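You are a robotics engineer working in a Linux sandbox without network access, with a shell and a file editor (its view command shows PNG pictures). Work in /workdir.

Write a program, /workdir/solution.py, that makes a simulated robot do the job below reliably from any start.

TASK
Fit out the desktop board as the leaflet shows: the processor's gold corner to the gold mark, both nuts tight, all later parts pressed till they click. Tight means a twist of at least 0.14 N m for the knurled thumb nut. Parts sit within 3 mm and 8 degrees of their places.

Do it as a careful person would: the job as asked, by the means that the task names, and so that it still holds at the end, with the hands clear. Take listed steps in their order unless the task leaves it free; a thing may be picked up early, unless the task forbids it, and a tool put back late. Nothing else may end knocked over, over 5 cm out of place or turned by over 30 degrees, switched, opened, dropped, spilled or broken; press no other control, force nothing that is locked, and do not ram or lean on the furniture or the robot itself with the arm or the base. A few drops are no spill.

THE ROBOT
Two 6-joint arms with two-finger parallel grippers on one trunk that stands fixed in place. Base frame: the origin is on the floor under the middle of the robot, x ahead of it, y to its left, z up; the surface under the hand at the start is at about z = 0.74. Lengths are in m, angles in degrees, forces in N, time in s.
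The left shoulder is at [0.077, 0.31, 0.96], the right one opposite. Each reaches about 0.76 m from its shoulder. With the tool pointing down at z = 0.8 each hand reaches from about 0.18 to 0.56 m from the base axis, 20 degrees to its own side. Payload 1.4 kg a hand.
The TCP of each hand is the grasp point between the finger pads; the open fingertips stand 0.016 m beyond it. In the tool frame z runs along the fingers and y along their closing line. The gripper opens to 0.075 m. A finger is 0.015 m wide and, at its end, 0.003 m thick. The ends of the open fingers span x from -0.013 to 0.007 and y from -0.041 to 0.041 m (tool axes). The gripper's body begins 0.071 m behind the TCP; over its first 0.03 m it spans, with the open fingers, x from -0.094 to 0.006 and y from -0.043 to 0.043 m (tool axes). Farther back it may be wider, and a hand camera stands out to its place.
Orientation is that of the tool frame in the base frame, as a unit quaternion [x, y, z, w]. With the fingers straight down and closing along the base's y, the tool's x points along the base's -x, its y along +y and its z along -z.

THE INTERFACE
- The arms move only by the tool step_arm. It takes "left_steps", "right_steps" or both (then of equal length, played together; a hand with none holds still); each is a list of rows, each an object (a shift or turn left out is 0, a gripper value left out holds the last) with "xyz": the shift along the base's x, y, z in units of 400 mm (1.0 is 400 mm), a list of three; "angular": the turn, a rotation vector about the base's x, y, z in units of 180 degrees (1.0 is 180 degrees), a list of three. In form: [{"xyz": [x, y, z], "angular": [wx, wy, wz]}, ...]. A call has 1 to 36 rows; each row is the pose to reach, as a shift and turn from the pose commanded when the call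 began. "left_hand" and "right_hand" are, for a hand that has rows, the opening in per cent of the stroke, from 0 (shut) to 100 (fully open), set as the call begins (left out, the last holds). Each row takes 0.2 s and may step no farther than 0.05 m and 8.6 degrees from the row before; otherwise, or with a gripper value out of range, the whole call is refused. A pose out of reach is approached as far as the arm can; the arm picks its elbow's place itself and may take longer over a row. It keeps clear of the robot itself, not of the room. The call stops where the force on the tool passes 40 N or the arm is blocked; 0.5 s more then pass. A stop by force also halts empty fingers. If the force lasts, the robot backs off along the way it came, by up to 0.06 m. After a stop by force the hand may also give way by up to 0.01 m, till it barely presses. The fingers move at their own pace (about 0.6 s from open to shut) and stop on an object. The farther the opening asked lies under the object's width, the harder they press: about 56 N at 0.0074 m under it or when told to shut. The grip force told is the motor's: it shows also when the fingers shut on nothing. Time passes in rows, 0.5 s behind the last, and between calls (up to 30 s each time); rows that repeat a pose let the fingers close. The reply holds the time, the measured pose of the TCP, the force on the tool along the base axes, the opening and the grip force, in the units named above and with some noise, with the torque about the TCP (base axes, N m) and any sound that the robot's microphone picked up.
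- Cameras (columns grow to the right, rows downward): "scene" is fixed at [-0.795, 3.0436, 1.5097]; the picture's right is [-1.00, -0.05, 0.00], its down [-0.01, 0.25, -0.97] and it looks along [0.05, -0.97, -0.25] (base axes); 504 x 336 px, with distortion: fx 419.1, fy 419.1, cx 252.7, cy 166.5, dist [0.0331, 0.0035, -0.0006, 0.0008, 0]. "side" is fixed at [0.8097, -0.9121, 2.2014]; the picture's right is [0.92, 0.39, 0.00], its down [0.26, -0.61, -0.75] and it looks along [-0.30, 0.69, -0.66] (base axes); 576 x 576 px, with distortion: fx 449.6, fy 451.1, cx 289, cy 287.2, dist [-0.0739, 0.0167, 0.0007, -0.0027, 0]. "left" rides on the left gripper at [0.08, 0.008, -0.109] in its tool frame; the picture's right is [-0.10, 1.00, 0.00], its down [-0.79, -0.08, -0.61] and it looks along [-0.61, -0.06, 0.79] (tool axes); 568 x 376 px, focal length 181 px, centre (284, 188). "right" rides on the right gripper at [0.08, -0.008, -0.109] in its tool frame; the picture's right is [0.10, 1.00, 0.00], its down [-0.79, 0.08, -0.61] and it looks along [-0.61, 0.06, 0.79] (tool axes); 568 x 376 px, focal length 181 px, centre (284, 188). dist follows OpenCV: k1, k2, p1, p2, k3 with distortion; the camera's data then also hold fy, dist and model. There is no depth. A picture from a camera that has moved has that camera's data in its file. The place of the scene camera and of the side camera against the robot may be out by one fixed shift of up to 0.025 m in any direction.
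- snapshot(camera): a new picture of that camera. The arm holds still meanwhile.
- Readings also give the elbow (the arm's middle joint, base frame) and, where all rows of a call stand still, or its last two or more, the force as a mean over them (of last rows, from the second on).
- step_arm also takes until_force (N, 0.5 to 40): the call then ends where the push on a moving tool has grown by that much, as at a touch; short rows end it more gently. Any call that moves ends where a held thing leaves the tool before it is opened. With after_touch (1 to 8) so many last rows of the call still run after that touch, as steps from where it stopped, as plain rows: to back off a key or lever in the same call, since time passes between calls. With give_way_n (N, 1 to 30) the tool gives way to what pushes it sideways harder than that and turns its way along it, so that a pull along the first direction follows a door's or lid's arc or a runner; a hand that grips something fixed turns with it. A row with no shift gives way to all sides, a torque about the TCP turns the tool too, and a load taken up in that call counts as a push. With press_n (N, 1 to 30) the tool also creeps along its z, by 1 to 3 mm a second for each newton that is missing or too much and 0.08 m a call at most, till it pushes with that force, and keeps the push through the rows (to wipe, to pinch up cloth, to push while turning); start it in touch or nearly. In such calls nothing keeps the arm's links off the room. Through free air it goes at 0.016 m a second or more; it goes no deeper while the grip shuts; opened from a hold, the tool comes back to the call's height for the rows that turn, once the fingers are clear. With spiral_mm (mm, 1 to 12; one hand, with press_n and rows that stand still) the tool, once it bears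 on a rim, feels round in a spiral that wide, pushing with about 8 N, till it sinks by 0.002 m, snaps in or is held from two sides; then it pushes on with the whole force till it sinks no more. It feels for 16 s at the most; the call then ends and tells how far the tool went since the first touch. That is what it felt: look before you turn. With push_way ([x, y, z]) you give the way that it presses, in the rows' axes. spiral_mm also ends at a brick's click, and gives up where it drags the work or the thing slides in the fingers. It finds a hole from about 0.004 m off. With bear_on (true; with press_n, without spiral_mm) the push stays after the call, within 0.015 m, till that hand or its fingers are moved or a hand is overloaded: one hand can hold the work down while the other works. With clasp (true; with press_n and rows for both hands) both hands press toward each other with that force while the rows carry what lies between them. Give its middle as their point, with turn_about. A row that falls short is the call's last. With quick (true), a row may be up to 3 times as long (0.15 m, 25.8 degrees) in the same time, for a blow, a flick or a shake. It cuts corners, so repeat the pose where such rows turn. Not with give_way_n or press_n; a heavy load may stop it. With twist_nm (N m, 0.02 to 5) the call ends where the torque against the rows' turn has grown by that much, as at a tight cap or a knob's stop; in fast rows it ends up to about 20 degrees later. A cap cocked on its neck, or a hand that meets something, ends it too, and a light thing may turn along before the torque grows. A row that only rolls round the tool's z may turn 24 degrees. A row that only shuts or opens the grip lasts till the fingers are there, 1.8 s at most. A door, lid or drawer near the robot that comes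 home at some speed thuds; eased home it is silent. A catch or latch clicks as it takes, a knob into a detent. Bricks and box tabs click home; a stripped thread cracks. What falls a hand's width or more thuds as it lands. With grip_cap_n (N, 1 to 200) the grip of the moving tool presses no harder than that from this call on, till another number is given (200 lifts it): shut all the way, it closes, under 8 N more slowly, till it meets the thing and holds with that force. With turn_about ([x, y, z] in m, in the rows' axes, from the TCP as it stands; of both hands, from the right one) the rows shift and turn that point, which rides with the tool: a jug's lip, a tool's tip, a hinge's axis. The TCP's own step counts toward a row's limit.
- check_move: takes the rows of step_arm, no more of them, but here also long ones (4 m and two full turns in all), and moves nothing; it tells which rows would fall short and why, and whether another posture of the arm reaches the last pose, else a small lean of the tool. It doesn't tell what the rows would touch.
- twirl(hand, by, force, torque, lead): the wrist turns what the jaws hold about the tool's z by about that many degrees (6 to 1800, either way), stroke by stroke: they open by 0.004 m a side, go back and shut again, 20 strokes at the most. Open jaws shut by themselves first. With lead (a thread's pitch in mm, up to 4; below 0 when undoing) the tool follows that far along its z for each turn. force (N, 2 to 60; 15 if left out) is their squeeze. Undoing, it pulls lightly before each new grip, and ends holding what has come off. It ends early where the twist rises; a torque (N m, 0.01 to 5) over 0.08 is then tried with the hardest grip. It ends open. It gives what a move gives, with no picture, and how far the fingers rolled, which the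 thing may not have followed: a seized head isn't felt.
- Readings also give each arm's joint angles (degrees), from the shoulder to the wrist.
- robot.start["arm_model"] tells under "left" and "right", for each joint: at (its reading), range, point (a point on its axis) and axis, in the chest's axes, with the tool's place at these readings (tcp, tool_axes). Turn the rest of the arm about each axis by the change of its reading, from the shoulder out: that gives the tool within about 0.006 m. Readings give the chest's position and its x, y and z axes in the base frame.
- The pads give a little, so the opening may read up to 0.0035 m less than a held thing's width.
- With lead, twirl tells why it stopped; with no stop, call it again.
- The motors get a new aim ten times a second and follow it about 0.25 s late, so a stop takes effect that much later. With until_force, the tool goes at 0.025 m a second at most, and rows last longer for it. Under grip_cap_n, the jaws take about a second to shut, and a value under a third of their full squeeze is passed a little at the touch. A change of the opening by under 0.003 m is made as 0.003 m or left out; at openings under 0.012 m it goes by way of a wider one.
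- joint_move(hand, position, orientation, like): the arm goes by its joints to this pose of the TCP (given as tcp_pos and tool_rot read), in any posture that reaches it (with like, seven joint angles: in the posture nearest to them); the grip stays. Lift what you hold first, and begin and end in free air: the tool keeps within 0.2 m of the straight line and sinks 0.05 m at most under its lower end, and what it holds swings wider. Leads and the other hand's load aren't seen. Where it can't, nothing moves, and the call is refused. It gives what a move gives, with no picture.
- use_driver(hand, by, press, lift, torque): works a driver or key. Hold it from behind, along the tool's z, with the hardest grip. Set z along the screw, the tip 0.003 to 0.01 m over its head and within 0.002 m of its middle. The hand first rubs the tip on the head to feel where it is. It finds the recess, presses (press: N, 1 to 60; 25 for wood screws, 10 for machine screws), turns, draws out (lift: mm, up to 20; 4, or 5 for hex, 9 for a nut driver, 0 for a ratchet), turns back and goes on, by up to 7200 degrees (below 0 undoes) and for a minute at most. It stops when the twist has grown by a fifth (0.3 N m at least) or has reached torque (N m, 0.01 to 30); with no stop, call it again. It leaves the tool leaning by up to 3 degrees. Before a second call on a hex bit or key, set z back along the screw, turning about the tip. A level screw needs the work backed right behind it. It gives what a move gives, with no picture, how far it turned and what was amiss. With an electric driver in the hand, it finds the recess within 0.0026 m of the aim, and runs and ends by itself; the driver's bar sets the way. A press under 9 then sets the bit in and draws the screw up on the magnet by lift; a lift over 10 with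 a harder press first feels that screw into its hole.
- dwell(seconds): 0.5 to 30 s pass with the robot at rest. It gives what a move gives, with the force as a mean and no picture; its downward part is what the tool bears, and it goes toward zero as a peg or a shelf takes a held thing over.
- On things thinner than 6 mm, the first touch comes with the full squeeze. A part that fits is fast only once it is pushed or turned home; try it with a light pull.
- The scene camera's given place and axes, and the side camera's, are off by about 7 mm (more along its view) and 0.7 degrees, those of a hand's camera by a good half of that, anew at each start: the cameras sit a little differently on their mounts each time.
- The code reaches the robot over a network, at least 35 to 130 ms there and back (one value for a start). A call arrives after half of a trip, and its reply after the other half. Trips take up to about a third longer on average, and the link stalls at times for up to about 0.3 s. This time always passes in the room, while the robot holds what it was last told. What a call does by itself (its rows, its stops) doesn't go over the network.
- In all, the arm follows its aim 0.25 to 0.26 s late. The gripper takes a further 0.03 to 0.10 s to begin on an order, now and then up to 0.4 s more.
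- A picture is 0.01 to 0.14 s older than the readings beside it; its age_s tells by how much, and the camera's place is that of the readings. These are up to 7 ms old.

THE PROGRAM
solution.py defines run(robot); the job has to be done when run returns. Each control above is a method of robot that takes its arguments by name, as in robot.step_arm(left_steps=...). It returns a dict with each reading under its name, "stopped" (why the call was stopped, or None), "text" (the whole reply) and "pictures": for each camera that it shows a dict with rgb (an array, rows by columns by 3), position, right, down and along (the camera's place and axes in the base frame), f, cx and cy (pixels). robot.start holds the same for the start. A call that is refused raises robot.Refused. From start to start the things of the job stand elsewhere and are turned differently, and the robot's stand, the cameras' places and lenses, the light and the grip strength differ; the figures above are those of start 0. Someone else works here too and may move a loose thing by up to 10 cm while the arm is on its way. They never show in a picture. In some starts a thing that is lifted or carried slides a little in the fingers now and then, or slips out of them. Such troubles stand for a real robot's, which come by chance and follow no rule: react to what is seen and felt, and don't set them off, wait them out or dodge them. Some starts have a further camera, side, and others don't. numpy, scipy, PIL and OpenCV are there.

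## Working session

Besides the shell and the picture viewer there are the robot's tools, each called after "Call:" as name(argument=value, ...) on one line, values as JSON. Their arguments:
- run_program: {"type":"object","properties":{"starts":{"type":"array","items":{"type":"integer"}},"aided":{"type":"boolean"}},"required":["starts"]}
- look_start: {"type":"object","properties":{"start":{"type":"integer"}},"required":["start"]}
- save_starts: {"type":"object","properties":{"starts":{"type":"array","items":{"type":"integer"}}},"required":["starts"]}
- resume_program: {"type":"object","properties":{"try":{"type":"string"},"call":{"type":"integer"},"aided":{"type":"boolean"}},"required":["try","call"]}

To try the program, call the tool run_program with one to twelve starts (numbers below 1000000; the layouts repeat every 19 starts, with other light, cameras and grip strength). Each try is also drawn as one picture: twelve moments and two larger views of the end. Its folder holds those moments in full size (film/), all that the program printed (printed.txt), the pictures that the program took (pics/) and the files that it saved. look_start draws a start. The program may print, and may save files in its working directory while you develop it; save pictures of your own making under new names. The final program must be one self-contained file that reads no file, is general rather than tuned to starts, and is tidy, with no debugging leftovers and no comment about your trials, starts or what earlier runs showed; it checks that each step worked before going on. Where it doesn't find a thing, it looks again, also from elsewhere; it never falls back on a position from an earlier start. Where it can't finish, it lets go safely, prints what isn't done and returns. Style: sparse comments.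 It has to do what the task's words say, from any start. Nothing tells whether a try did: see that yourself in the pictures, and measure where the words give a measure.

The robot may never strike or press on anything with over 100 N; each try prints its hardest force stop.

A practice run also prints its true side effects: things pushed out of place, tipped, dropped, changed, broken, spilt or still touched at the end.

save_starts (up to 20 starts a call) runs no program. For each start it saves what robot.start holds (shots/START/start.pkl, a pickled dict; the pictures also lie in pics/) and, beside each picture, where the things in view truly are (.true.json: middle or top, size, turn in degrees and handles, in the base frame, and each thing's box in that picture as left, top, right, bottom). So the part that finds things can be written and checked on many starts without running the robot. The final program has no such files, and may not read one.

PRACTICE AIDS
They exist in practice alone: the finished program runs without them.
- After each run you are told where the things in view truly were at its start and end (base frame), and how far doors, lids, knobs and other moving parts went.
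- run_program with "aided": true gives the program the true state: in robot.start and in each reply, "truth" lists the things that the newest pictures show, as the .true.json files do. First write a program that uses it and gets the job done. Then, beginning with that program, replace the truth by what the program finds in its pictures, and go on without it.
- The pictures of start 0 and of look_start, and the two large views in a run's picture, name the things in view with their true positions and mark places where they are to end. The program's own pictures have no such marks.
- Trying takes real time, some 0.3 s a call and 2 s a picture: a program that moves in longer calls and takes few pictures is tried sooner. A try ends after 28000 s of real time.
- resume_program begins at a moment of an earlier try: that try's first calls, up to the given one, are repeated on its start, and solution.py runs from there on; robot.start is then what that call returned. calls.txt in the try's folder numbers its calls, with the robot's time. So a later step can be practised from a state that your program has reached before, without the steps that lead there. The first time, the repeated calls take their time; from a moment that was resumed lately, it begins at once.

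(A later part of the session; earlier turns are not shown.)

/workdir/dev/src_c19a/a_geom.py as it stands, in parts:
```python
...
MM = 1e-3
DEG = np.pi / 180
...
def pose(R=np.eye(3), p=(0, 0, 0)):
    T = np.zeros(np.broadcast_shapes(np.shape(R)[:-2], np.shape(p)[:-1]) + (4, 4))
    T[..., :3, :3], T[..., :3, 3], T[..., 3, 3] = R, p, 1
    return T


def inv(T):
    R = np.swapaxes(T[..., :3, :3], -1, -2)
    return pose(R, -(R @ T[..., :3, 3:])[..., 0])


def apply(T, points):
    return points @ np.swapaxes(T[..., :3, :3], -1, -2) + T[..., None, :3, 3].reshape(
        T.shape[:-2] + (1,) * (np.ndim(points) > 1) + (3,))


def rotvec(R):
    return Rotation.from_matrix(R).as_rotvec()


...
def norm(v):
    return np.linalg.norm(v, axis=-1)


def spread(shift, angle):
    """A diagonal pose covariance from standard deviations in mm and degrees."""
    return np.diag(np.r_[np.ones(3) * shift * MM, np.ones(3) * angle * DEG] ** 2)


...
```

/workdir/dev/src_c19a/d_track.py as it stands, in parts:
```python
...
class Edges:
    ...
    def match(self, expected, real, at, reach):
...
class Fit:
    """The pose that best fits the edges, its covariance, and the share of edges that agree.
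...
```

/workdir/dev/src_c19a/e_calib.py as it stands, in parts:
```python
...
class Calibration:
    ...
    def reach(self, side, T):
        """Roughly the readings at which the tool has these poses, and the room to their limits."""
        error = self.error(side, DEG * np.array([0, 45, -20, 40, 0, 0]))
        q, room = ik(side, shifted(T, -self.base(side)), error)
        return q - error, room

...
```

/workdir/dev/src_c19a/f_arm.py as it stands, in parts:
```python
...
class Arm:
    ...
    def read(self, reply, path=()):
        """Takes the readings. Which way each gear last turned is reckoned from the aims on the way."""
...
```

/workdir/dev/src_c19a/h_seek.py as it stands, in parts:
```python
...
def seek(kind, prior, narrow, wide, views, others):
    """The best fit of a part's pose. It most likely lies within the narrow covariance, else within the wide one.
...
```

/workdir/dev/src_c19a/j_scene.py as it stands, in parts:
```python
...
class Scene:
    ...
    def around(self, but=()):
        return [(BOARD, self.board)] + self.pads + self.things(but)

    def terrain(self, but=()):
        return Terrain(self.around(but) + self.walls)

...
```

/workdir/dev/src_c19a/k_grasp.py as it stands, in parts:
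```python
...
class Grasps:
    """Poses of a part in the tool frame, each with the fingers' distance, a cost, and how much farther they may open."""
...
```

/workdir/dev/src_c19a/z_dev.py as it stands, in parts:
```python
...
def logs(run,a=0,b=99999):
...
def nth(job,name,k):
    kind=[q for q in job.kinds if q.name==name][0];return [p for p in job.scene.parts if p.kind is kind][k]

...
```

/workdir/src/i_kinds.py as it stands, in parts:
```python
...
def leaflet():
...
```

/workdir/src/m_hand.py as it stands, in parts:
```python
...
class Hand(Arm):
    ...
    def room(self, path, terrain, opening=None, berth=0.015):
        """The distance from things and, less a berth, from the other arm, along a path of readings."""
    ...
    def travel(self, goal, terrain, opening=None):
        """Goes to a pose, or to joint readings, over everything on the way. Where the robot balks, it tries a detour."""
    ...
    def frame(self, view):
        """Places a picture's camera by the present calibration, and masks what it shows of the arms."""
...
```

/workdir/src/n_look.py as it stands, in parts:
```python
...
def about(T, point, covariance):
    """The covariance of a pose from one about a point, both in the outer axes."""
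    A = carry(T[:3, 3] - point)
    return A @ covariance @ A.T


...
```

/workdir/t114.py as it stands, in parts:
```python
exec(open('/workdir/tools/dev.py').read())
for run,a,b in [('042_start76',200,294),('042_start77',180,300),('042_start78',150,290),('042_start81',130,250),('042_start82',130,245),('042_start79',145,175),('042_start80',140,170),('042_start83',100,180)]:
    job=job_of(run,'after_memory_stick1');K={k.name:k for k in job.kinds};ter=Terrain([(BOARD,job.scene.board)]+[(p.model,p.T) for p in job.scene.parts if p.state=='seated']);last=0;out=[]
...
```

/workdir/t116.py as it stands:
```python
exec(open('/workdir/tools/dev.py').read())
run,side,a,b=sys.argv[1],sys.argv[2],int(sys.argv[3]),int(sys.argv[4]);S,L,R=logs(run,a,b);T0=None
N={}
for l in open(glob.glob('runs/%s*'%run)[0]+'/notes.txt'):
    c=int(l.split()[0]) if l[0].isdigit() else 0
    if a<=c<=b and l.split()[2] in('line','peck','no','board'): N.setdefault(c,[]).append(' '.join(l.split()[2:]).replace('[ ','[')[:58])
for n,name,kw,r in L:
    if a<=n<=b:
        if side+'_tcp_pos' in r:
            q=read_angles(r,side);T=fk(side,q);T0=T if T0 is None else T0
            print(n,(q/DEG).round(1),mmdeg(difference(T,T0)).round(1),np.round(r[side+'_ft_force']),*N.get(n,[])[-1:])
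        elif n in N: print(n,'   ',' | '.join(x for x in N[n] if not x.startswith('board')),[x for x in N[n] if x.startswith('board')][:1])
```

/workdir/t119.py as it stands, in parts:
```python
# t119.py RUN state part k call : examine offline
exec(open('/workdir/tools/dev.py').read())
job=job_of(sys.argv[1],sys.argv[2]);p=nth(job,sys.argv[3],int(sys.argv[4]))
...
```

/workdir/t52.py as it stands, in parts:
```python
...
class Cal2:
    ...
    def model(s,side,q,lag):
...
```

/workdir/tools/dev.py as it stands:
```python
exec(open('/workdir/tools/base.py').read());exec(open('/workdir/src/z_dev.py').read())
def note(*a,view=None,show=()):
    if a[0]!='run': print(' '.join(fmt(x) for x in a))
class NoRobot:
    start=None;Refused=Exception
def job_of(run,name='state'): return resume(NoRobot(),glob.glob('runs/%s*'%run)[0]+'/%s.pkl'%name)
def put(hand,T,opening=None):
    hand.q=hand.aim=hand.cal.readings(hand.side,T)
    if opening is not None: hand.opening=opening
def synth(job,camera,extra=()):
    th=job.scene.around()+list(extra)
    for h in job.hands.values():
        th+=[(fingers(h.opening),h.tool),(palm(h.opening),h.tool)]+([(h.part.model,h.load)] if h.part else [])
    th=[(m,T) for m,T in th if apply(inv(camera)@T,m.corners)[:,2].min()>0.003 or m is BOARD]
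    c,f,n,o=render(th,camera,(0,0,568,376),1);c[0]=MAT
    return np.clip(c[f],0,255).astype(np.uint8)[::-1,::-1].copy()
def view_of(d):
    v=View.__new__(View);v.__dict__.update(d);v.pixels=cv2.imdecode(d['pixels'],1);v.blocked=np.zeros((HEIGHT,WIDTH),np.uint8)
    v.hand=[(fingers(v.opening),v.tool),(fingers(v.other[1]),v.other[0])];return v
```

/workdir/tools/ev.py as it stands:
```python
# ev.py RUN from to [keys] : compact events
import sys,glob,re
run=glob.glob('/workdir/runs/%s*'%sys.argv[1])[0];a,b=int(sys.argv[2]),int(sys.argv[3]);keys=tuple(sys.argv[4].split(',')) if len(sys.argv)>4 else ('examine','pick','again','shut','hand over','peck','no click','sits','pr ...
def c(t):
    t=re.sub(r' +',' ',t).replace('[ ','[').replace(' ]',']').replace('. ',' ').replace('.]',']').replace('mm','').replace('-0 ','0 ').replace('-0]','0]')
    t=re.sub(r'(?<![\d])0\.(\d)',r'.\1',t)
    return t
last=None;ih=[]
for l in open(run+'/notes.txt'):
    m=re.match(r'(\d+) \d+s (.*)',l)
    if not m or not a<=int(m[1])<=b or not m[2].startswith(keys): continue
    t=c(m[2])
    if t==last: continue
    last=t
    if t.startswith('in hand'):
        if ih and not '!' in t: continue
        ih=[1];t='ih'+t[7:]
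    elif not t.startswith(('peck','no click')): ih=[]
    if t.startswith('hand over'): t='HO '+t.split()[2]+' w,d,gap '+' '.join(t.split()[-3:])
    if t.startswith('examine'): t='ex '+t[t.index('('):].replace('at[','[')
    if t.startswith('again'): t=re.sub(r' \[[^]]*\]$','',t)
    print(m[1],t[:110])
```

```bash
cd /workdir; cat > t120.py <<'EOF'
import glob,re,collections,numpy as np
D=collections.defaultdict(list)
for r in sorted(glob.glob('runs/03[7-9]*')+glob.glob('runs/04[0-9]*')):
    try: L=open(r+'/notes.txt').read().split('\n')
    except: continue
    kind=how=None
    for i,l in enumerate(L):
        m=re.match(r'(\d+) \d+s ===== ([a-z ]+) \d',l)
        if m: kind=m[2]
        if ' pick ' in l: how='P'
        if ' hand over ' in l: how='H'
        s=re.match(r'(\d+) \d+s shut ([\d.]+)mm \[([\d.]+)\]',l)
        if s:
            bad=False
            for x in L[i+1:]:
                if not x[:1].isdigit(): continue
                if int(x.split()[0])>int(s[1])+7: break
                if 'SLIP' in x or 'left the tool' in x: bad=True
            D[kind,how].append((float(s[2])-float(s[3]),bad,r[5:8]+r[14:]+'@'+s[1]))
for k,v in sorted(D.items(),key=str):
    g=[x[0] for x in v if not x[1]]
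    print(k,len(v),np.percentile(g,[0,10,50,90,100]).round(1) if g else '','slips',[(round(x[0],1),x[2]) for x in v if x[1]][:6])
EOF
python3 t120.py; cat src/k_grasp.py
```

```text
('buzzer', 'H') 17 [-1.8 -1.6 -1.2 -0.6 -0.4] slips [(0.5, '03740@2318'), (-1.8, '04285@309')]
('buzzer', 'P') 27 [-1.7 -1.3 -1.  -0.7  3. ] slips []
('clock cell', 'H') 2 [-1.2 -1.2 -1.1 -0.9 -0.9] slips []
('clock cell', 'P') 38 [-3.9 -2.1 -1.2  5.9  6.1] slips [(-0.9, '03740@1387'), (-1.0, '03970@899')]
('cooler', 'P') 25 [-0.8 -0.8  0.4  0.6  1.6] slips [(-0.8, '03740@343'), (-0.7, '03959@146'), (0.4, '03967@140'), (0.3, '03971@156')]
('drive heat sink', 'H') 2 [-0.9 -0.9 -0.8 -0.7 -0.7] slips []
('drive heat sink', 'P') 33 [-12.4  -2.5  -0.9  -0.5  -0.4] slips []
('fan', 'P') 14 [-1.2 -1.  -0.9 -0.7 -0.7] slips []
('long heat sink', 'H') 58 [-1.4 -1.1 -0.7 -0.4  0.8] slips []
('long heat sink', 'P') 68 [-11.7  -1.1  -0.9  -0.5  -0.1] slips [(-0.3, '03959@639'), (-0.8, '03973@762')]
('memory stick', 'H') 2 [-0.7 -0.7 -0.6 -0.5 -0.5] slips []
('memory stick', 'P') 52 [-1.5 -1.1 -0.9 -0.8 13.5] slips []
('network card', 'H') 17 [-3.9 -1.2 -0.7 -0.6 -0.4] slips []
('network card', 'P') 22 [-26.4  -0.8  -0.5  -0.4   5.3] slips []
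('processor', 'H') 2 [-1.2 -1.2 -1.2 -1.2 -1.2] slips []
('processor', 'P') 34 [-4.4 -4.2 -1.2 -1.  -0.8] slips []
('security module', 'H') 35 [-1.3 -1.1 -0.8 -0.5  0.1] slips []
('security module', 'P') 27 [-6.  -1.1 -0.9 -0.6 -0.5] slips []
('socket frame', 'P') 19 [-1.2 -1.2 -1.  -0.9 -0.8] slips []
('square heat sink', 'H') 12 [-1.3 -1.3 -1.2 -0.6 -0.3] slips []
('square heat sink', 'P') 30 [-2.8 -1.3 -0.8 -0.6 -0.6] slips []
('start button', 'H') 30 [-1.  -1.  -0.6  0.8  9.4] slips [(-0.6, '04277@529')]
('start button', 'P') 29 [-7.1 -1.1 -0.9  0.7  5.6] slips []
('stick drive', 'H') 5 [-0.9 -0.9 -0.9 -0.6 -0.6] slips []
('stick drive', 'P') 38 [-21.1  -5.7  -0.9  -0.8   4.4] slips []
('thumb nut', 'H') 1 [-2.8 -2.8 -2.8 -2.8 -2.8] slips []
('thumb nut', 'P') 33 [-6.7 -1.9 -1.3 -0.7 -0.6] slips []
('video card', 'H') 12 [-1.1 -0.9 -0.3 -0.2  0. ] slips []
('video card', 'P') 17 [-54.   -1.2  -0.9  -0.4   2.3] slips [(-0.7, '04283@399')]
('wireless module', 'H') 21 [-1.4 -1.2 -0.8 -0.7  3.9] slips []
('wireless module', 'P') 27 [-3.4 -1.2 -1.   3.9  4.1] slips [(-1.2, '04276@537')]


# ---------------------------------------------------------------- ways to hold a part

ANCHOR = np.array([-1, 0, 12]) * MM
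WIDEST = 0.0695


def lack(value, enough):
    return np.maximum(1 - value / enough, 0) ** 2


def finger_face():
    """Points of a finger's inner face as x, setback and z. The pad's come first, then a guard around it."""
    pad = [(x, 0, z) for z in np.arange(13.6, -9, -2) for x in np.arange(4.5, -8, -2.4)]
    guard = [(x, 1.3, z) for z in np.arange(17, -13, -5) for x in (8, 0.88 * z - 23)] + [(x, 1.3, 17) for x in (-4, 0, 4)]
    guard += [(x, 1.3 - 0.05 * (z + 12), z) for z in np.arange(-12, -60, -9) for x in np.linspace(7, 0.88 * z - 22, 5)]
    return np.array(pad + guard) * MM, len(pad)


def anchors(low, high, narrow):
    """Places for the fingertip on a face: along its middle lines, at its corners and along its long edges."""
    insets = np.array([-1, 1.5, 4, 7, 12]) * MM
    middle, half = (low + high) / 2, (high - low) / 2
    steps = [[s * (h - inset) for inset in insets if inset < h - MM for s in (1, -1)] * (not thin)
             for h, thin in zip(half, narrow)]
    places = [(0, 0)] + [(u, 0) for u in steps[0]] + [(0, v) for v in steps[1]]
    places += [(u, v) for u in steps[0][2:8] for v in steps[1][2:8] if abs(half[0] - abs(u) - half[1] + abs(v)) < MM]
    for k in (0, 1):
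        if half[k] > 0.025:
            places += [(along, across)[::1 - 2 * k] for along in half[k] * np.array([-0.6, 0.6]) for across in steps[1 - k][2::]]
    return middle + np.array(places)


class Grasps:
    """Poses of a part in the tool frame, each with the fingers' distance, a cost, and how much farther they may open."""

    def __init__(self, G, width, cost, play):
        self.G, self.width, self.cost, self.play = G, width, cost, play

    def __getitem__(self, index):
        return Grasps(self.G[index], self.width[index], self.cost[index], self.play[index])

    def __len__(self):
        return len(self.cost)

    def shun(self, G):
        """Makes the grasps dear that are like one that failed."""
        alike = (self.G[:, :3, :3] * G[:3, :3]).sum((1, 2)) > 1 + 2 * np.cos(22 * DEG)
        self.cost = self.cost + 4 * alike * (norm(apply(self.G @ inv(G), ANCHOR) - ANCHOR) < 0.012)

    def leaning(self, angle):
        """Deep grasps on a standing card's top edge, come at aslant. The card swings square as the fingers shut."""
        at = apply(inv(self.G), ANCHOR - 0.005 * Z)
        fits = (abs(self.G[:, 1, 0]) > 0.99) & (self.G[:, 2, 2] < -0.85) & (abs(at[:, 2] - 0.057) < 0.004)
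        swing = pose(ry(angle), at - at @ ry(angle).T)
        return Grasps(self.G @ swing, self.width + 0.03 * abs(angle), np.where(fits, self.cost + 1 + abs(angle), np.inf), self.play)


def tools_on(solid, axis, skews=()):
    """Sets of the tool's poses with the fingers on both sides of a solid, each with its extra cost."""
    low, high, across = solid.corners.min(0), solid.corners.max(0), [(axis + 1) % 3, (axis + 2) % 3]
    round_about = np.argmax(abs(solid.normals[-1])) if len(solid.corners) > 16 else None
    spots = anchors(low[across], high[across], [round_about not in (None, axis, k) for k in across])
    places = np.tile((low + high) / 2, (len(spots), 1))
    places[:, across] = spots
    square = np.roll(np.eye(3), axis - 1, 0) @ ry(np.arange(0, 360, 5) * DEG)
    square = np.vstack([square, square @ rz(np.pi)])
    for about, skew in [(0, 0)] + [s[1:] for s in skews if s[0] == axis]:
        R = turn(about, skew * DEG) @ (square[square[:, 2, 2] < -0.2] if skew else square)
        yield pose(R[:, None], places - (R @ ANCHOR)[:, None]).reshape(-1, 4, 4), 1.2 * bool(skew)


def grasps_of(kind):
    found = [close_on(kind, kind.body, batch, extra) for axis in np.flatnonzero(np.ptp(kind.body[0].corners, axis=0) < WIDEST)
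             for tools, extra in tools_on(kind.body[0], axis, kind.skews) for batch in np.array_split(tools, 1 + len(tools) // 2000)]
    if kind.tab:
        G, width, cost, _ = close_on(kind, [kind.tab], *next(tools_on(kind.tab, 1)))
        guarded = np.vstack([FINGER_BALLS + shift for shift in MM * np.array([(2, 0, 1.5, 0), (-2, 0, 1.5, 0)])])
        play, free = np.zeros(len(G)), np.arange(len(G))
        for slack in np.arange(0.004, 0.0161, 0.001):
            points = np.float32(apply(inv(G[free]), opened(guarded, width.min() + slack)[:, :3]))
            for solid in kind.body:
                if solid is not kind.tab:
                    beside = (points @ np.float32(solid.normals.T) > np.float32(solid.offsets + 0.0003)).any(-1).all(-1)
                    points, free = points[beside], free[beside]
            play[free] = slack
        found.append([a[play > 0.0045] for a in (G, width, cost + 0.5 + 2 * lack(play, 0.012), play)])
    return Grasps(*[np.concatenate(a) for a in zip(*found)])


def close_on(kind, solids, tools, extra):
    """Shuts the fingers from poses in the part's frame, and keeps the grasps that hold."""
    face, pads = finger_face()
    origins, way = np.float32(apply(tools, face * (1, 0, 1))), np.float32(tools[:, :3, 1])
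    sides = np.full((2,) + origins.shape[:2], -1, np.float32)
    for solid in solids:
        slope = (way @ np.float32(solid.normals.T) + np.float32(1e-7)).T[..., None]
        crossings = np.moveaxis(np.float32(solid.offsets) - origins @ np.float32(solid.normals.T), -1, 0) / slope
        ends = np.where(slope > 0, crossings, 1).min(0), np.where(slope < 0, -crossings, 1).min(0)
        np.maximum(sides, np.array(ends) - np.float32(face[:, 1]), out=sides, where=ends[0] + ends[1] > 0)
    stops = sides.max(2)
    touch = (sides[..., :pads] > stops[..., None] - 0.001) & (stops[..., None] > -1)
    count, width = touch.sum(2), stops.sum(0)
    spots = touch @ face[:pads] / np.maximum(count, 1)[..., None]
    slant = (norm(spots[0] - spots[1]) - 0.002) / np.maximum(width, MM)
    G = inv(shifted(tools, way * (stops[0] - stops[1])[:, None] / 2))
    depth = np.minimum(0.0146 - face[:pads, 2], np.minimum(0.009 - face[:pads, 0], face[:pads, 0] + 0.012))
    hold = np.minimum((touch * depth).max(2).min(0), 0.007)
    keep = (count.min(0) >= 4) & (hold > 0.0025) & (slant < 0.5) & (width < WIDEST)
    G, width, spots = G[keep], width[keep], spots.mean(0)[keep]
    lever = norm((apply(G, kind.model.middle) - spots) * (1, 0, 1))
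    cost = extra + 10 / count.min(0)[keep] + ((0.007 - hold[keep]) / 0.003) ** 2 + lever / 0.04 + 2 * np.maximum(slant[keep], 0)
    outline = np.vstack([kind.model.corners[::1 + len(kind.model.corners) // 60], kind.skin.points[::12]])
    keep = hand_distance(apply(G, outline), width[:, None])[1].min(1) > 0.004
    return G[keep], width[keep], cost[keep], np.minimum(0.075 - width[keep], 0.016)
```

```bash
cd /workdir; python3 tools/ev.py 042_start77 473 545 examine,pick,again,shut,hand,in,STUCK,!!,SLIP,plan,next,arrive; python3 t116.py 042_start77 right 528 534;python3 t116.py 042_start77 left 528 534; python3 tools/ev.py 042_start78 519 550 examine,pick,again,shut,hand,in,STUCK,!!,SLIP,plan,next,arrive; grep -h "hand over" runs/042_start78/notes.txt | tail -2
```

```text
476 ex ((1.01 .89 .88) (.87 .75 .75) (.61 .28 .83) (.51 .35 .82)) [690 91 747] z[.98 -.18 0] y[-.18 -.98 .02] E?
476 plan inf False
479 again .00/.00/.0 [0 0 0 0 0 0] E?
480 arrive [-1.1 1.8 .5]
482 again .00/.00/.0 [0 0 0 0 0 0] E?
483 arrive [.2 1.3 -.4]
491 ex ((1.07 .96 .90) (.69 .68 .87) (.69 .95 .79) (.56 .81 .81)) [664 89 747] z[.99 -.17 -.03] y[-.17 -.99 .01] E
491 plan inf False
494 again .81/1.00/.3 [.8 -1.4 .4 0 0 .1] E?
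495 arrive [1.4 .6 .6]
497 again 1.02/.95/.5 [.8 -2.8 .9 -.3 -.1 -.1] E?
498 arrive [.1 1.1 -1]
506 ex ((1.10 .98 .90) (.80 .70 .83) (.72 .74 .87) (.56 .38 .81)) [652 78 746] z[.99 -.15 -.02] y[-.15 -.99 0] E?
506 plan 26 True
506 pick start button left at[652 78 756] z[.74 -.12 -.66] y[.15 .99 0] 20.0 32.8 32.0
509 again 1.00/.86/1.0 [2 1.3 1.4 -.3 -1 .6] E?
510 arrive [-.8 .5 -1]
511 shut 19.0 [20] 57
513 ih .66/.71/.9 [-.1 .3 -.5 -.1 .3 .2]
513 next [inf] 19.55 True
515 ih .81/.63/.9 [-.1 0 -.2 -.1 -.2 .1]
515 HO left w,d,gap 22.0 20.0 [3]
517 again .68/.74/.5 [1.1 -.6 -.9 -.8 -.3 -.1] E?
518 arrive [-.9 .6 -.2]
519 shut 21.3 [22] 57
523 ih .61/.68/.9! [-1.3 .1 5.4 2.6 6.1 .9]
523 next [inf] 11.24 True
525 ih .95/.87/.9 [0 -.1 .2 0 0 .1]
525 HO right w,d,gap 23.0 20.0 [2.9]
527 again .59/.82/.3 [.6 -.3 .2 -.6 -.4 -.4] E?
528 arrive [0 .5 -.8]
529 shut 22.4 [23] 56
532 !! heard: thud | stopped in row 11 (right hand): the arm was blocked (hand on the other arm)
534 STUCK the right arm met something on its way
536 SLIP start button at[439 112 750] z[0 .01 1] y[-1 -.01 0]
542 ex ((.63 .60 .54) (.61 .67 .55) (.55 .41 .61) (.46 .31 .53)) [354 -48 746] z[.85 .52 .01] y[.52 -.85 .01] E?
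542 plan 12.24 True
542 pick start button right at[358 -46 762] z[.5 .3 -.82] y[-.52 .85 -.01] 20.0 36.0 8.8
545 again .54/.43/1.0 [2.6 1.5 -.1 -.1 .1 .6] E?
528 [  25.3   32.9   44.2  -48.3   73.4 -102.8] [0. 0. 0. 0. 0. 0.] [ 2. -1.  4.]
529 [  25.3   33.    44.3  -48.3   73.2 -102.8] [ 0.3 -0.3 -1.1 -0.1  0.1 -0.2] [ 2. -2.  2.]
530 [  25.2   33.3   44.4  -48.1   72.7 -102.8] [ 1.3 -1.5 -4.3 -0.6  0.4 -0.7] [ 0. -1.  3.]
531 [  19.8   28.    43.6  -29.2   76.8 -118.5] [  7.  -33.5   8.1  -0.6  -2.   -0.4] [-4. 14. -4.]
532 [  6.4  19.1  32.    5.5  70.5 -86.6] [  59.7 -128.5   27.2   -9.7   42.3  -23.8] [ 1. -4.  3.]
533 [ 12.2  19.5  32.3   2.3  77.3 -89.8] [ 34.2 -80.8  43.3  -7.1  37.5 -11.9] [ 2. -0.  3.]
534 [ 12.3  19.5  32.4   1.8  77.3 -89.5] [ 34.5 -80.5  43.7  -7.1  37.4 -11.9] [ 0.  1. -0.]
528 [-23.6  28.3   3.7  52.1 -52.3  76.1] [0. 0. 0. 0. 0. 0.] [0. 2. 3.]
529 [-23.7  28.2   4.   51.9 -52.4  75.8] [-1.3 -0.  -1.1  0.1  0.3  0.1] [3. 2. 2.]
530 [-23.6  28.2   4.2  51.3 -52.6  74.9] [-0.8 -0.3 -1.3 -0.1  0.8  0.7] [1. 1. 2.]
531 [-25.4  28.3   4.2  45.5 -56.4  72.1] [  2.6 -26.1   8.1  -5.2  -0.8  -0.2] [ -3. -10.   1.]
532 [-26.8  29.2   3.1  35.9 -55.2  77.1] [ 34.4 -49.9  13.   -9.4 -13.9  -4.6] [-3.  2. -0.]
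533 [-27.3  29.2   3.1  34.4 -55.1  77.2] [ 36.6 -54.8  15.  -10.  -15.4  -5.1] [-1. -1.  0.]
534 [-27.1  29.2   3.1  35.  -55.1  77.2] [ 35.9 -53.   14.1  -9.8 -14.8  -5. ] [-2.  0.  0.]
523 ex ((.84 .67 1)) [619 264 746] z[0 0 1] y[-.01 1 0] E(0 0 0 t0/0)
523 plan 8.69 True
523 pick video card left at[609 276 811] z[.3 -.5 -.81] y[-.94 -.01 -.34] 27.0 43.0 25.0
526 again .81/.79/.9 [.2 .4 .2 -.3 -.4 .2] E(0 0 0 t0/0)
527 arrive [1.4 -.7 -.1]
528 shut 15.6 [16.5] 57
530 ih .85/.68/.9 [3.6 -.2 2 .3 .9 .1]
530 next [inf] 6.36 True
532 ih .78/.56/.9 [3 .1 1.3 0 1.3 .2]
532 HO left w,d,gap 1.2 20.0 [7.3]
532 STUCK the right arm finds no free way
538 ex ((.76 .82 .73) (.76 .76 .71) (.36 .61 .68) (.37 .51 .70)) [460 339 764] z[.99 -.17 -.01] y[-.17 -.99 .01] E
538 plan 5.75 True
538 pick video card left at[490 318 770] z[.11 .63 -.77] y[-.99 .17 .01] 66.5 75.0 16.0
540 again .62/.62/1.0 [.4 2.9 2 -.1 -.2 .1] E(0 4 -1 t90/90)
541 arrive [-5.8 3.3 -4.8]
543 again .64/.52/1.0! [2.4 14.5 1.9 -1.6 -.3 -.6] E(2 15 0 t90/90)
546 ex ((.96 .80 .75) (.83 .70 .70) (.52 .44 .69) (.38 .47 .70)) [527 312 764] z[-.98 .18 .03] y[.18 .98 -.02] E(1
546 plan 6.84 True
546 pick video card left at[497 330 773] z[-.12 -.51 -.85] y[-.98 .18 .03] 66.5 75.0 16.0
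548 again .94/.79/.8 [-.7 2.5 .7 0 -.7 .5] E(0 2 -2 t89/90)
549 arrive [-.9 1.2 1.2]
532 1132s hand over left at[437  59 864] z[-0.17 -0.19 -0.97] y[-0.96  0.24  0.12] at[402  -5 839] z[ 0.77 -0.02 -0.64] y[0.27 0.92 0.29] 1.2mm 20.0mm [7.3]mm
558 1202s hand over left at[370 -78 875] z[-0.12 -0.97 -0.2 ] y[ 0.18 -0.21  0.96] at[ 423 -147  885] z[ 0.19  0.64 -0.74] y[-0.79  0.55  0.27] 1.2mm 24.0mm [23.1]mm
```

```bash
cd /workdir; cat > t121.py <<'EOF'
exec(open('/workdir/tools/dev.py').read())
def parse(s):
    v=[np.array(list(map(float,x.split()))) for x in re.findall(r'\[([^\]]*)\]',s)];z=v[1]/norm(v[1]);y=v[2]-z*(z@v[2]);y/=norm(y);return pose(np.c_[np.cross(y,z),y,z],v[0]*MM)
for run in ('042_start76','042_start78','042_start79','042_start80','042_start81'):
    L=open('runs/%s/notes.txt'%run).read().split('\n');i=[k for k,l in enumerate(L) if 'no free way' in l][0];l=L[i-1];c=int(l.split()[0])
    job=job_of(run,'after_network_card');p=nth(job,'video card',0);d,show=[(s[2],s[3]) for s in logs(run,c,c)[0] if s[0]==c][0]
    g=job.hands[d['side']];t=g.other;g.q=g.aim=d['q'];g.opening=d['opening'];g.part=p;p.state='held';g.grasp=Grasps((inv(g.tool)@show[0][1])[None],np.array([.0165]),0,0);t.q=t.aim=t.parking;t.opening=.075
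    T=parse(l[l.rindex('at['):]);terr=job.scene.terrain()
    path=np.array([job.cal.reach(t.side,T@pose(p=-b*Z))[0] for b in (.05,.07,.09,.11,.13)]);print(run,(t.room(path,terr,.075)*1e3).round(),(t.room(path,terr,.0132)*1e3).round(),(job.cal.reach(t.side,T@pose(p=-np.outer([.05,.07,.09,.11,.13],Z)))[1]/DEG).round(),(t.room(t.q[None],terr,.075)*1e3).round())
    if len(sys.argv)>1:
        t.drive=lambda aims,**k:(print('drive',len(aims)),{'stopped':None})[1]
        try: t.travel(T@pose(p=-.05*Z),terr,.0132)
        except Stuck as e: print(e)
EOF
python3 t121.py
```

```text
042_start76 [  15.   10.   -4.  -18. -138.] [  15.   10.   -4.  -18. -138.] [31. 31. 31. 31. 32.] [26.]
042_start78 [  18.   10.   -4. -145. -132.] [  20.   10.   -4. -145. -132.] [33. 33. 34. 35. 34.] [26.]
042_start79 [  16.   20.    2.  -15. -124.] [  19.   20.    2.  -15. -124.] [39. 39. 39. 40. 41.] [26.]
042_start80 [  19.   10.   -4. -148. -135.] [  20.   10.   -4. -148. -135.] [35. 35. 35. 35. 36.] [26.]
042_start81 [  16.   13.   -1.  -15. -145.] [  17.   13.   -1.  -15. -145.] [34. 33. 33. 33. 33.] [26.]
```

```bash
cd /workdir; cat > t122.py <<'EOF'
exec(open('/workdir/tools/dev.py').read())
def note(*a,**k): pass
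K={k.name:k for s in leaflet() for k in s}
for run in sys.argv[1:]:
    L=open(glob.glob('runs/%s*/notes.txt'%run)[0]).read().split('\n');cs=[int(l.split()[0]) for l in L if ' hand over ' in l];S=logs(run)[0];job=job_of(run,'after_memory_stick1')
    for c in cs[:9]:
        ih=[s for s in S if s[0]==c];ag=[s for s in S if s[0]==c+2 and s[1]=='again']
        if not ih or not ag: continue
        k=K[ih[-1][3][0][0][0]];T0=ih[-1][3][0][1];T1=ag[0][3][0][1];v=view_of(ag[0][2]);cam=v.camera;job.hands[v.side].frame(v);v.camera=cam
        m,T=v.hand[1];mid=apply(T0,k.model.middle);t=time.time()
        fit=Fit(m,T,about(T,mid,spread(5,1.5)),[v],v.hand[:1]+[(k.model,T0)],(3,2,1,1));sk=fit.T@inv(T)
        sd=np.sqrt(np.diag(about(np.eye(4)*0+pose(p=mid),T[:3,3],fit.covariance)))
        v.hand[1]=(m,fit.T);d=about(T0,mid,spread(1.8,1.2));f2=seek(k,sk@T0,d,6*d,[v],lambda v:v.hand+job.scene.around())
        print(run[-2:],c,k.name[:5],'%.2f/%d'%(fit.share,fit.count),'skew',((apply(sk,mid)-mid)*1e3).round(1),(rotvec(sk[:3,:3])/DEG).round(1),'sd',(sd[:3]*1e3).round(1),'old',((apply(T1,k.model.middle)-mid)*1e3).round(1),'new',((apply(f2.T,k.model.middle)-mid)*1e3).round(1),'%.2f/%.2f'%(f2.look,f2.share))
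EOF
python3 t122.py 042_start76 042_start85 042_start79 042_start81
```

```text
76 136 secur 0.65/164 skew [ 6.5 -4.9  2.1] [-1.4 -0.6 -0.3] sd [0.2 1.1 1.5] old [ 7.5 -2.2  0.5] new [ 7.3 -4.4  3.4] 0.79/0.84
76 146 secur 0.62/170 skew [-9.2 10.5 -4.2] [-0.8 -0.8  1.8] sd [0.3 1.  1.6] old [-9.1 -1.6 -1.3] new [-9.6  1.6  0.4] 0.58/0.67
76 181 secur 0.70/154 skew [ 5.2 -3.8  4. ] [-0.2 -0.8 -0.3] sd [0.2 1.  1.2] old [ 5.4 -1.7  0.2] new [ 5.1 -4.1  4. ] 0.82/0.96
76 191 secur 0.56/155 skew [-8.5 11.5 -0. ] [ 0.3 -0.3  1.9] sd [0.3 0.9 1.6] old [-8.  -3.7  0.1] new [-7.8 -0.8  5.3] 0.72/0.48
76 421 buzze 0.98/18 skew [-1.1 -0.4 -0.1] [-0.2  0.2 -0.7] sd [1.6 4.4 2.1] old [ 1.1 -0.1 -1.9] new [-0.1 -0.3 -1.2] 0.00/0.90
76 434 buzze 0.92/21 skew [-1.9  0.2  0.2] [-0.1  0.  -0.2] sd [1.6 4.4 2.1] old [-4.7  2.3 -2.1] new [-3.6  1.6 -3.2] 0.00/0.97
76 444 buzze 0.89/22 skew [-0.8 -0.7  0.6] [-0.2  0.1 -0.7] sd [1.5 4.5 2. ] old [-1.   0.3  0.5] new [-4.8  0.4  1.5] 0.01/0.97
76 480 start 0.42/119 skew [ 0.6 -8.2  1.8] [-1.3 -3.  -4.1] sd [0.3 1.6 2.1] old [-0.4  0.4 -0. ] new [-0.1 -3.   4.3] 0.86/0.96
76 490 start 0.67/59 skew [-2.7 -2.5 -1. ] [-0.3  0.6  0.1] sd [0.9 2.2 1.3] old [-1.7  0.3 -4.3] new [-1.1 -0.5 -4.7] 0.86/0.89
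85 137 secur 0.00/0 skew [ 0.  0. -0.] [0. 0. 0.] sd [5. 5. 5.] old [-2.4 -2.1 -4.1] new [-1.  -1.5 -4.2] 0.57/0.92
85 292 buzze 0.58/84 skew [-7.   4.2  1.4] [-0.5 -2.8  1.5] sd [0.6 1.8 1.6] old [-2.3 -1.4 -0.7] new [-8.2  3.7  1. ] 0.46/0.35
85 305 buzze 0.81/202 skew [-1.9 -1.9  1.4] [ 1.2 -0.2  0.1] sd [0.5 1.5 1.4] old [-2.6 -0.2  0.6] new [-2.3 -1.4  1.9] 0.51/0.88
85 329 start 0.72/78 skew [-0.5  0.1  2.6] [ 0.1 -0.6  1.3] sd [1.2 1.5 1. ] old [-0.2  1.5  3.9] new [-0.7  1.   4.5] 0.69/0.72
85 342 start 0.53/113 skew [ 2.9 -7.6 -4.3] [ 1.3  1.1 -2.4] sd [0.7 1.5 1.4] old [-1.  -1.3 -0.1] new [ 1.7 -6.1 -5.8] 0.68/0.63
85 352 start 0.79/39 skew [-3.5 -0.3  3.4] [-0.1  0.3  1.1] sd [1.3 2.2 1.1] old [-0.8  1.4  0.2] new [-2.3 -0.7  1.5] 0.77/0.71
85 404 wirel 0.79/185 skew [-0.4  3.8 -2.2] [1.  3.3 3.6] sd [0.8 1.4 1.4] old [ 0.7 -0.3  0.4] new [ 1.7  1.3 -1.3] 0.59/0.83
85 449 netwo 0.80/94 skew [ 1.2 -0.3  0.9] [ 0.2 -0.2  0.1] sd [0.6 1.3 0.9] old [-0.1 -2.2 -0.7] new [-0.1 -1.8 -0.8] 0.36/0.57
85 589 video 0.69/177 skew [ 1.2 -4.3 -0.6] [ 0.3  0.8 -0.1] sd [3.2 0.2 0.5] old [ 0.5 -8.2  0.3] new [ 1.  -8.   0.3] 0.70/0.78
79 223 buzze 0.86/194 skew [-1.2  0.8  2.5] [0.9 1.7 0.3] sd [1.9 0.3 0.6] old [ 0.1 -3.   0.6] new [-0.9 -3.4  1.4] 0.56/0.94
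79 239 buzze 0.70/181 skew [-6.3  2.1  7. ] [ 0.6  1.  -1.1] sd [1.7 0.2 1. ] old [ 1.5 -5.1  3.1] new [-6.1 -1.9 10.2] 0.25/0.84
79 255 buzze 0.72/188 skew [2.  2.  3.5] [-0.2  0.6 -0.1] sd [0.4 1.2 0.8] old [ 5.7 -2.4  1.6] new [ 6.  -1.6  2.4] 0.67/0.94
79 283 buzze 0.91/193 skew [-0.9  1.   3.1] [1.  0.8 0.1] sd [1.7 0.2 0.6] old [ 0.2 -3.2  1.5] new [-0.5 -0.8  4.7] 0.57/0.85
79 382 start 0.49/38 skew [ 2.4 -5.6 -8.3] [0.1 0.7 1.5] sd [1.  3.2 0.9] old [1.  0.7 0. ] new [-0.1 -1.2  0.2] 0.91/0.74
79 435 wirel 0.37/20 skew [ 6.9 -5.5  3.6] [-0.1  1.2 -0.9] sd [1.8 3.1 1.1] old [-2.9  2.5  0.2] new [ 6.4 -4.7  4.5] 0.32/0.53
79 486 netwo 0.84/29 skew [ 4.9  4.4 -1. ] [-0.2 -0.1  0.4] sd [0.9 0.9 1.7] old [ 2.7 -2.4  0.3] new [ 5.7  1.3 -2.1] 0.56/0.51
79 550 video 0.80/62 skew [-0.6  1.2 -0.2] [-0.9  1.8 -0.6] sd [1.1 2.4 1.1] old [-0.4  1.9  0.6] new [-0.8  2.1  0.2] 0.76/0.69
81 128 secur 0.70/18 skew [-4.6 -0.7  1.4] [-0.  -0.2 -0.2] sd [0.5 4.6 1.5] old [ 0.5 -0.7  2. ] new [-0.1 -0.6  3.9] 0.72/0.68
81 208 secur 0.93/33 skew [-0.9 -0.4  1.8] [-0.7  0.5 -0.8] sd [0.8 3.2 1.5] old [-0.4  0.5  2.7] new [ 0.1 -0.4  2.8] 0.81/0.88
81 218 secur 0.69/273 skew [-4.6  3.2 -3.6] [-0.6  0.  -0.7] sd [0.3 0.8 1.3] old [-1.7  1.9 -2.2] new [-1.3  3.8 -3.4] 0.90/0.73
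81 266 buzze 0.89/238 skew [0.2 2.  1.1] [ 0.7  0.6 -0.6] sd [1.6 0.3 1.2] old [-0.3 -1.9 -0.9] new [-0.4 -1.5 -0.8] 0.62/0.76
81 279 buzze 0.66/150 skew [-7.5  8.4 -4.3] [-4.  -1.2  0.5] sd [0.3 1.9 2.9] old [ 1.5 -1.5  1.4] new [-11.    9.   -4.1] 0.37/0.75
81 292 buzze 0.00/0 skew [ 0. -0.  0.] [0. 0. 0.] sd [5. 5. 5.] old [0. 0. 0.] new [ 0. -0.  0.] 0.00/0.00
81 314 buzze 0.85/184 skew [5.9 2.9 0.8] [0.8 0.8 0.4] sd [2.3 0.3 0.7] old [ 0.1 -1.6  0.4] new [5.9 1.5 1.8] 0.49/0.89
81 363 start 0.57/33 skew [  5.2   0.3 -10.9] [ 0.5 -0.4  1.8] sd [0.6 2.8 1.3] old [-2.2  0.3 -1. ] new [  3.1   0.7 -12.2] 0.37/0.92
81 371 start 0.48/25 skew [ 9.1  3.9 -4.1] [ 0.8 -0.7  0.9] sd [0.6 2.6 0.9] old [-0.5 -0.1  1.1] new [ 7.2  4.  -4.6] 0.26/0.83
```

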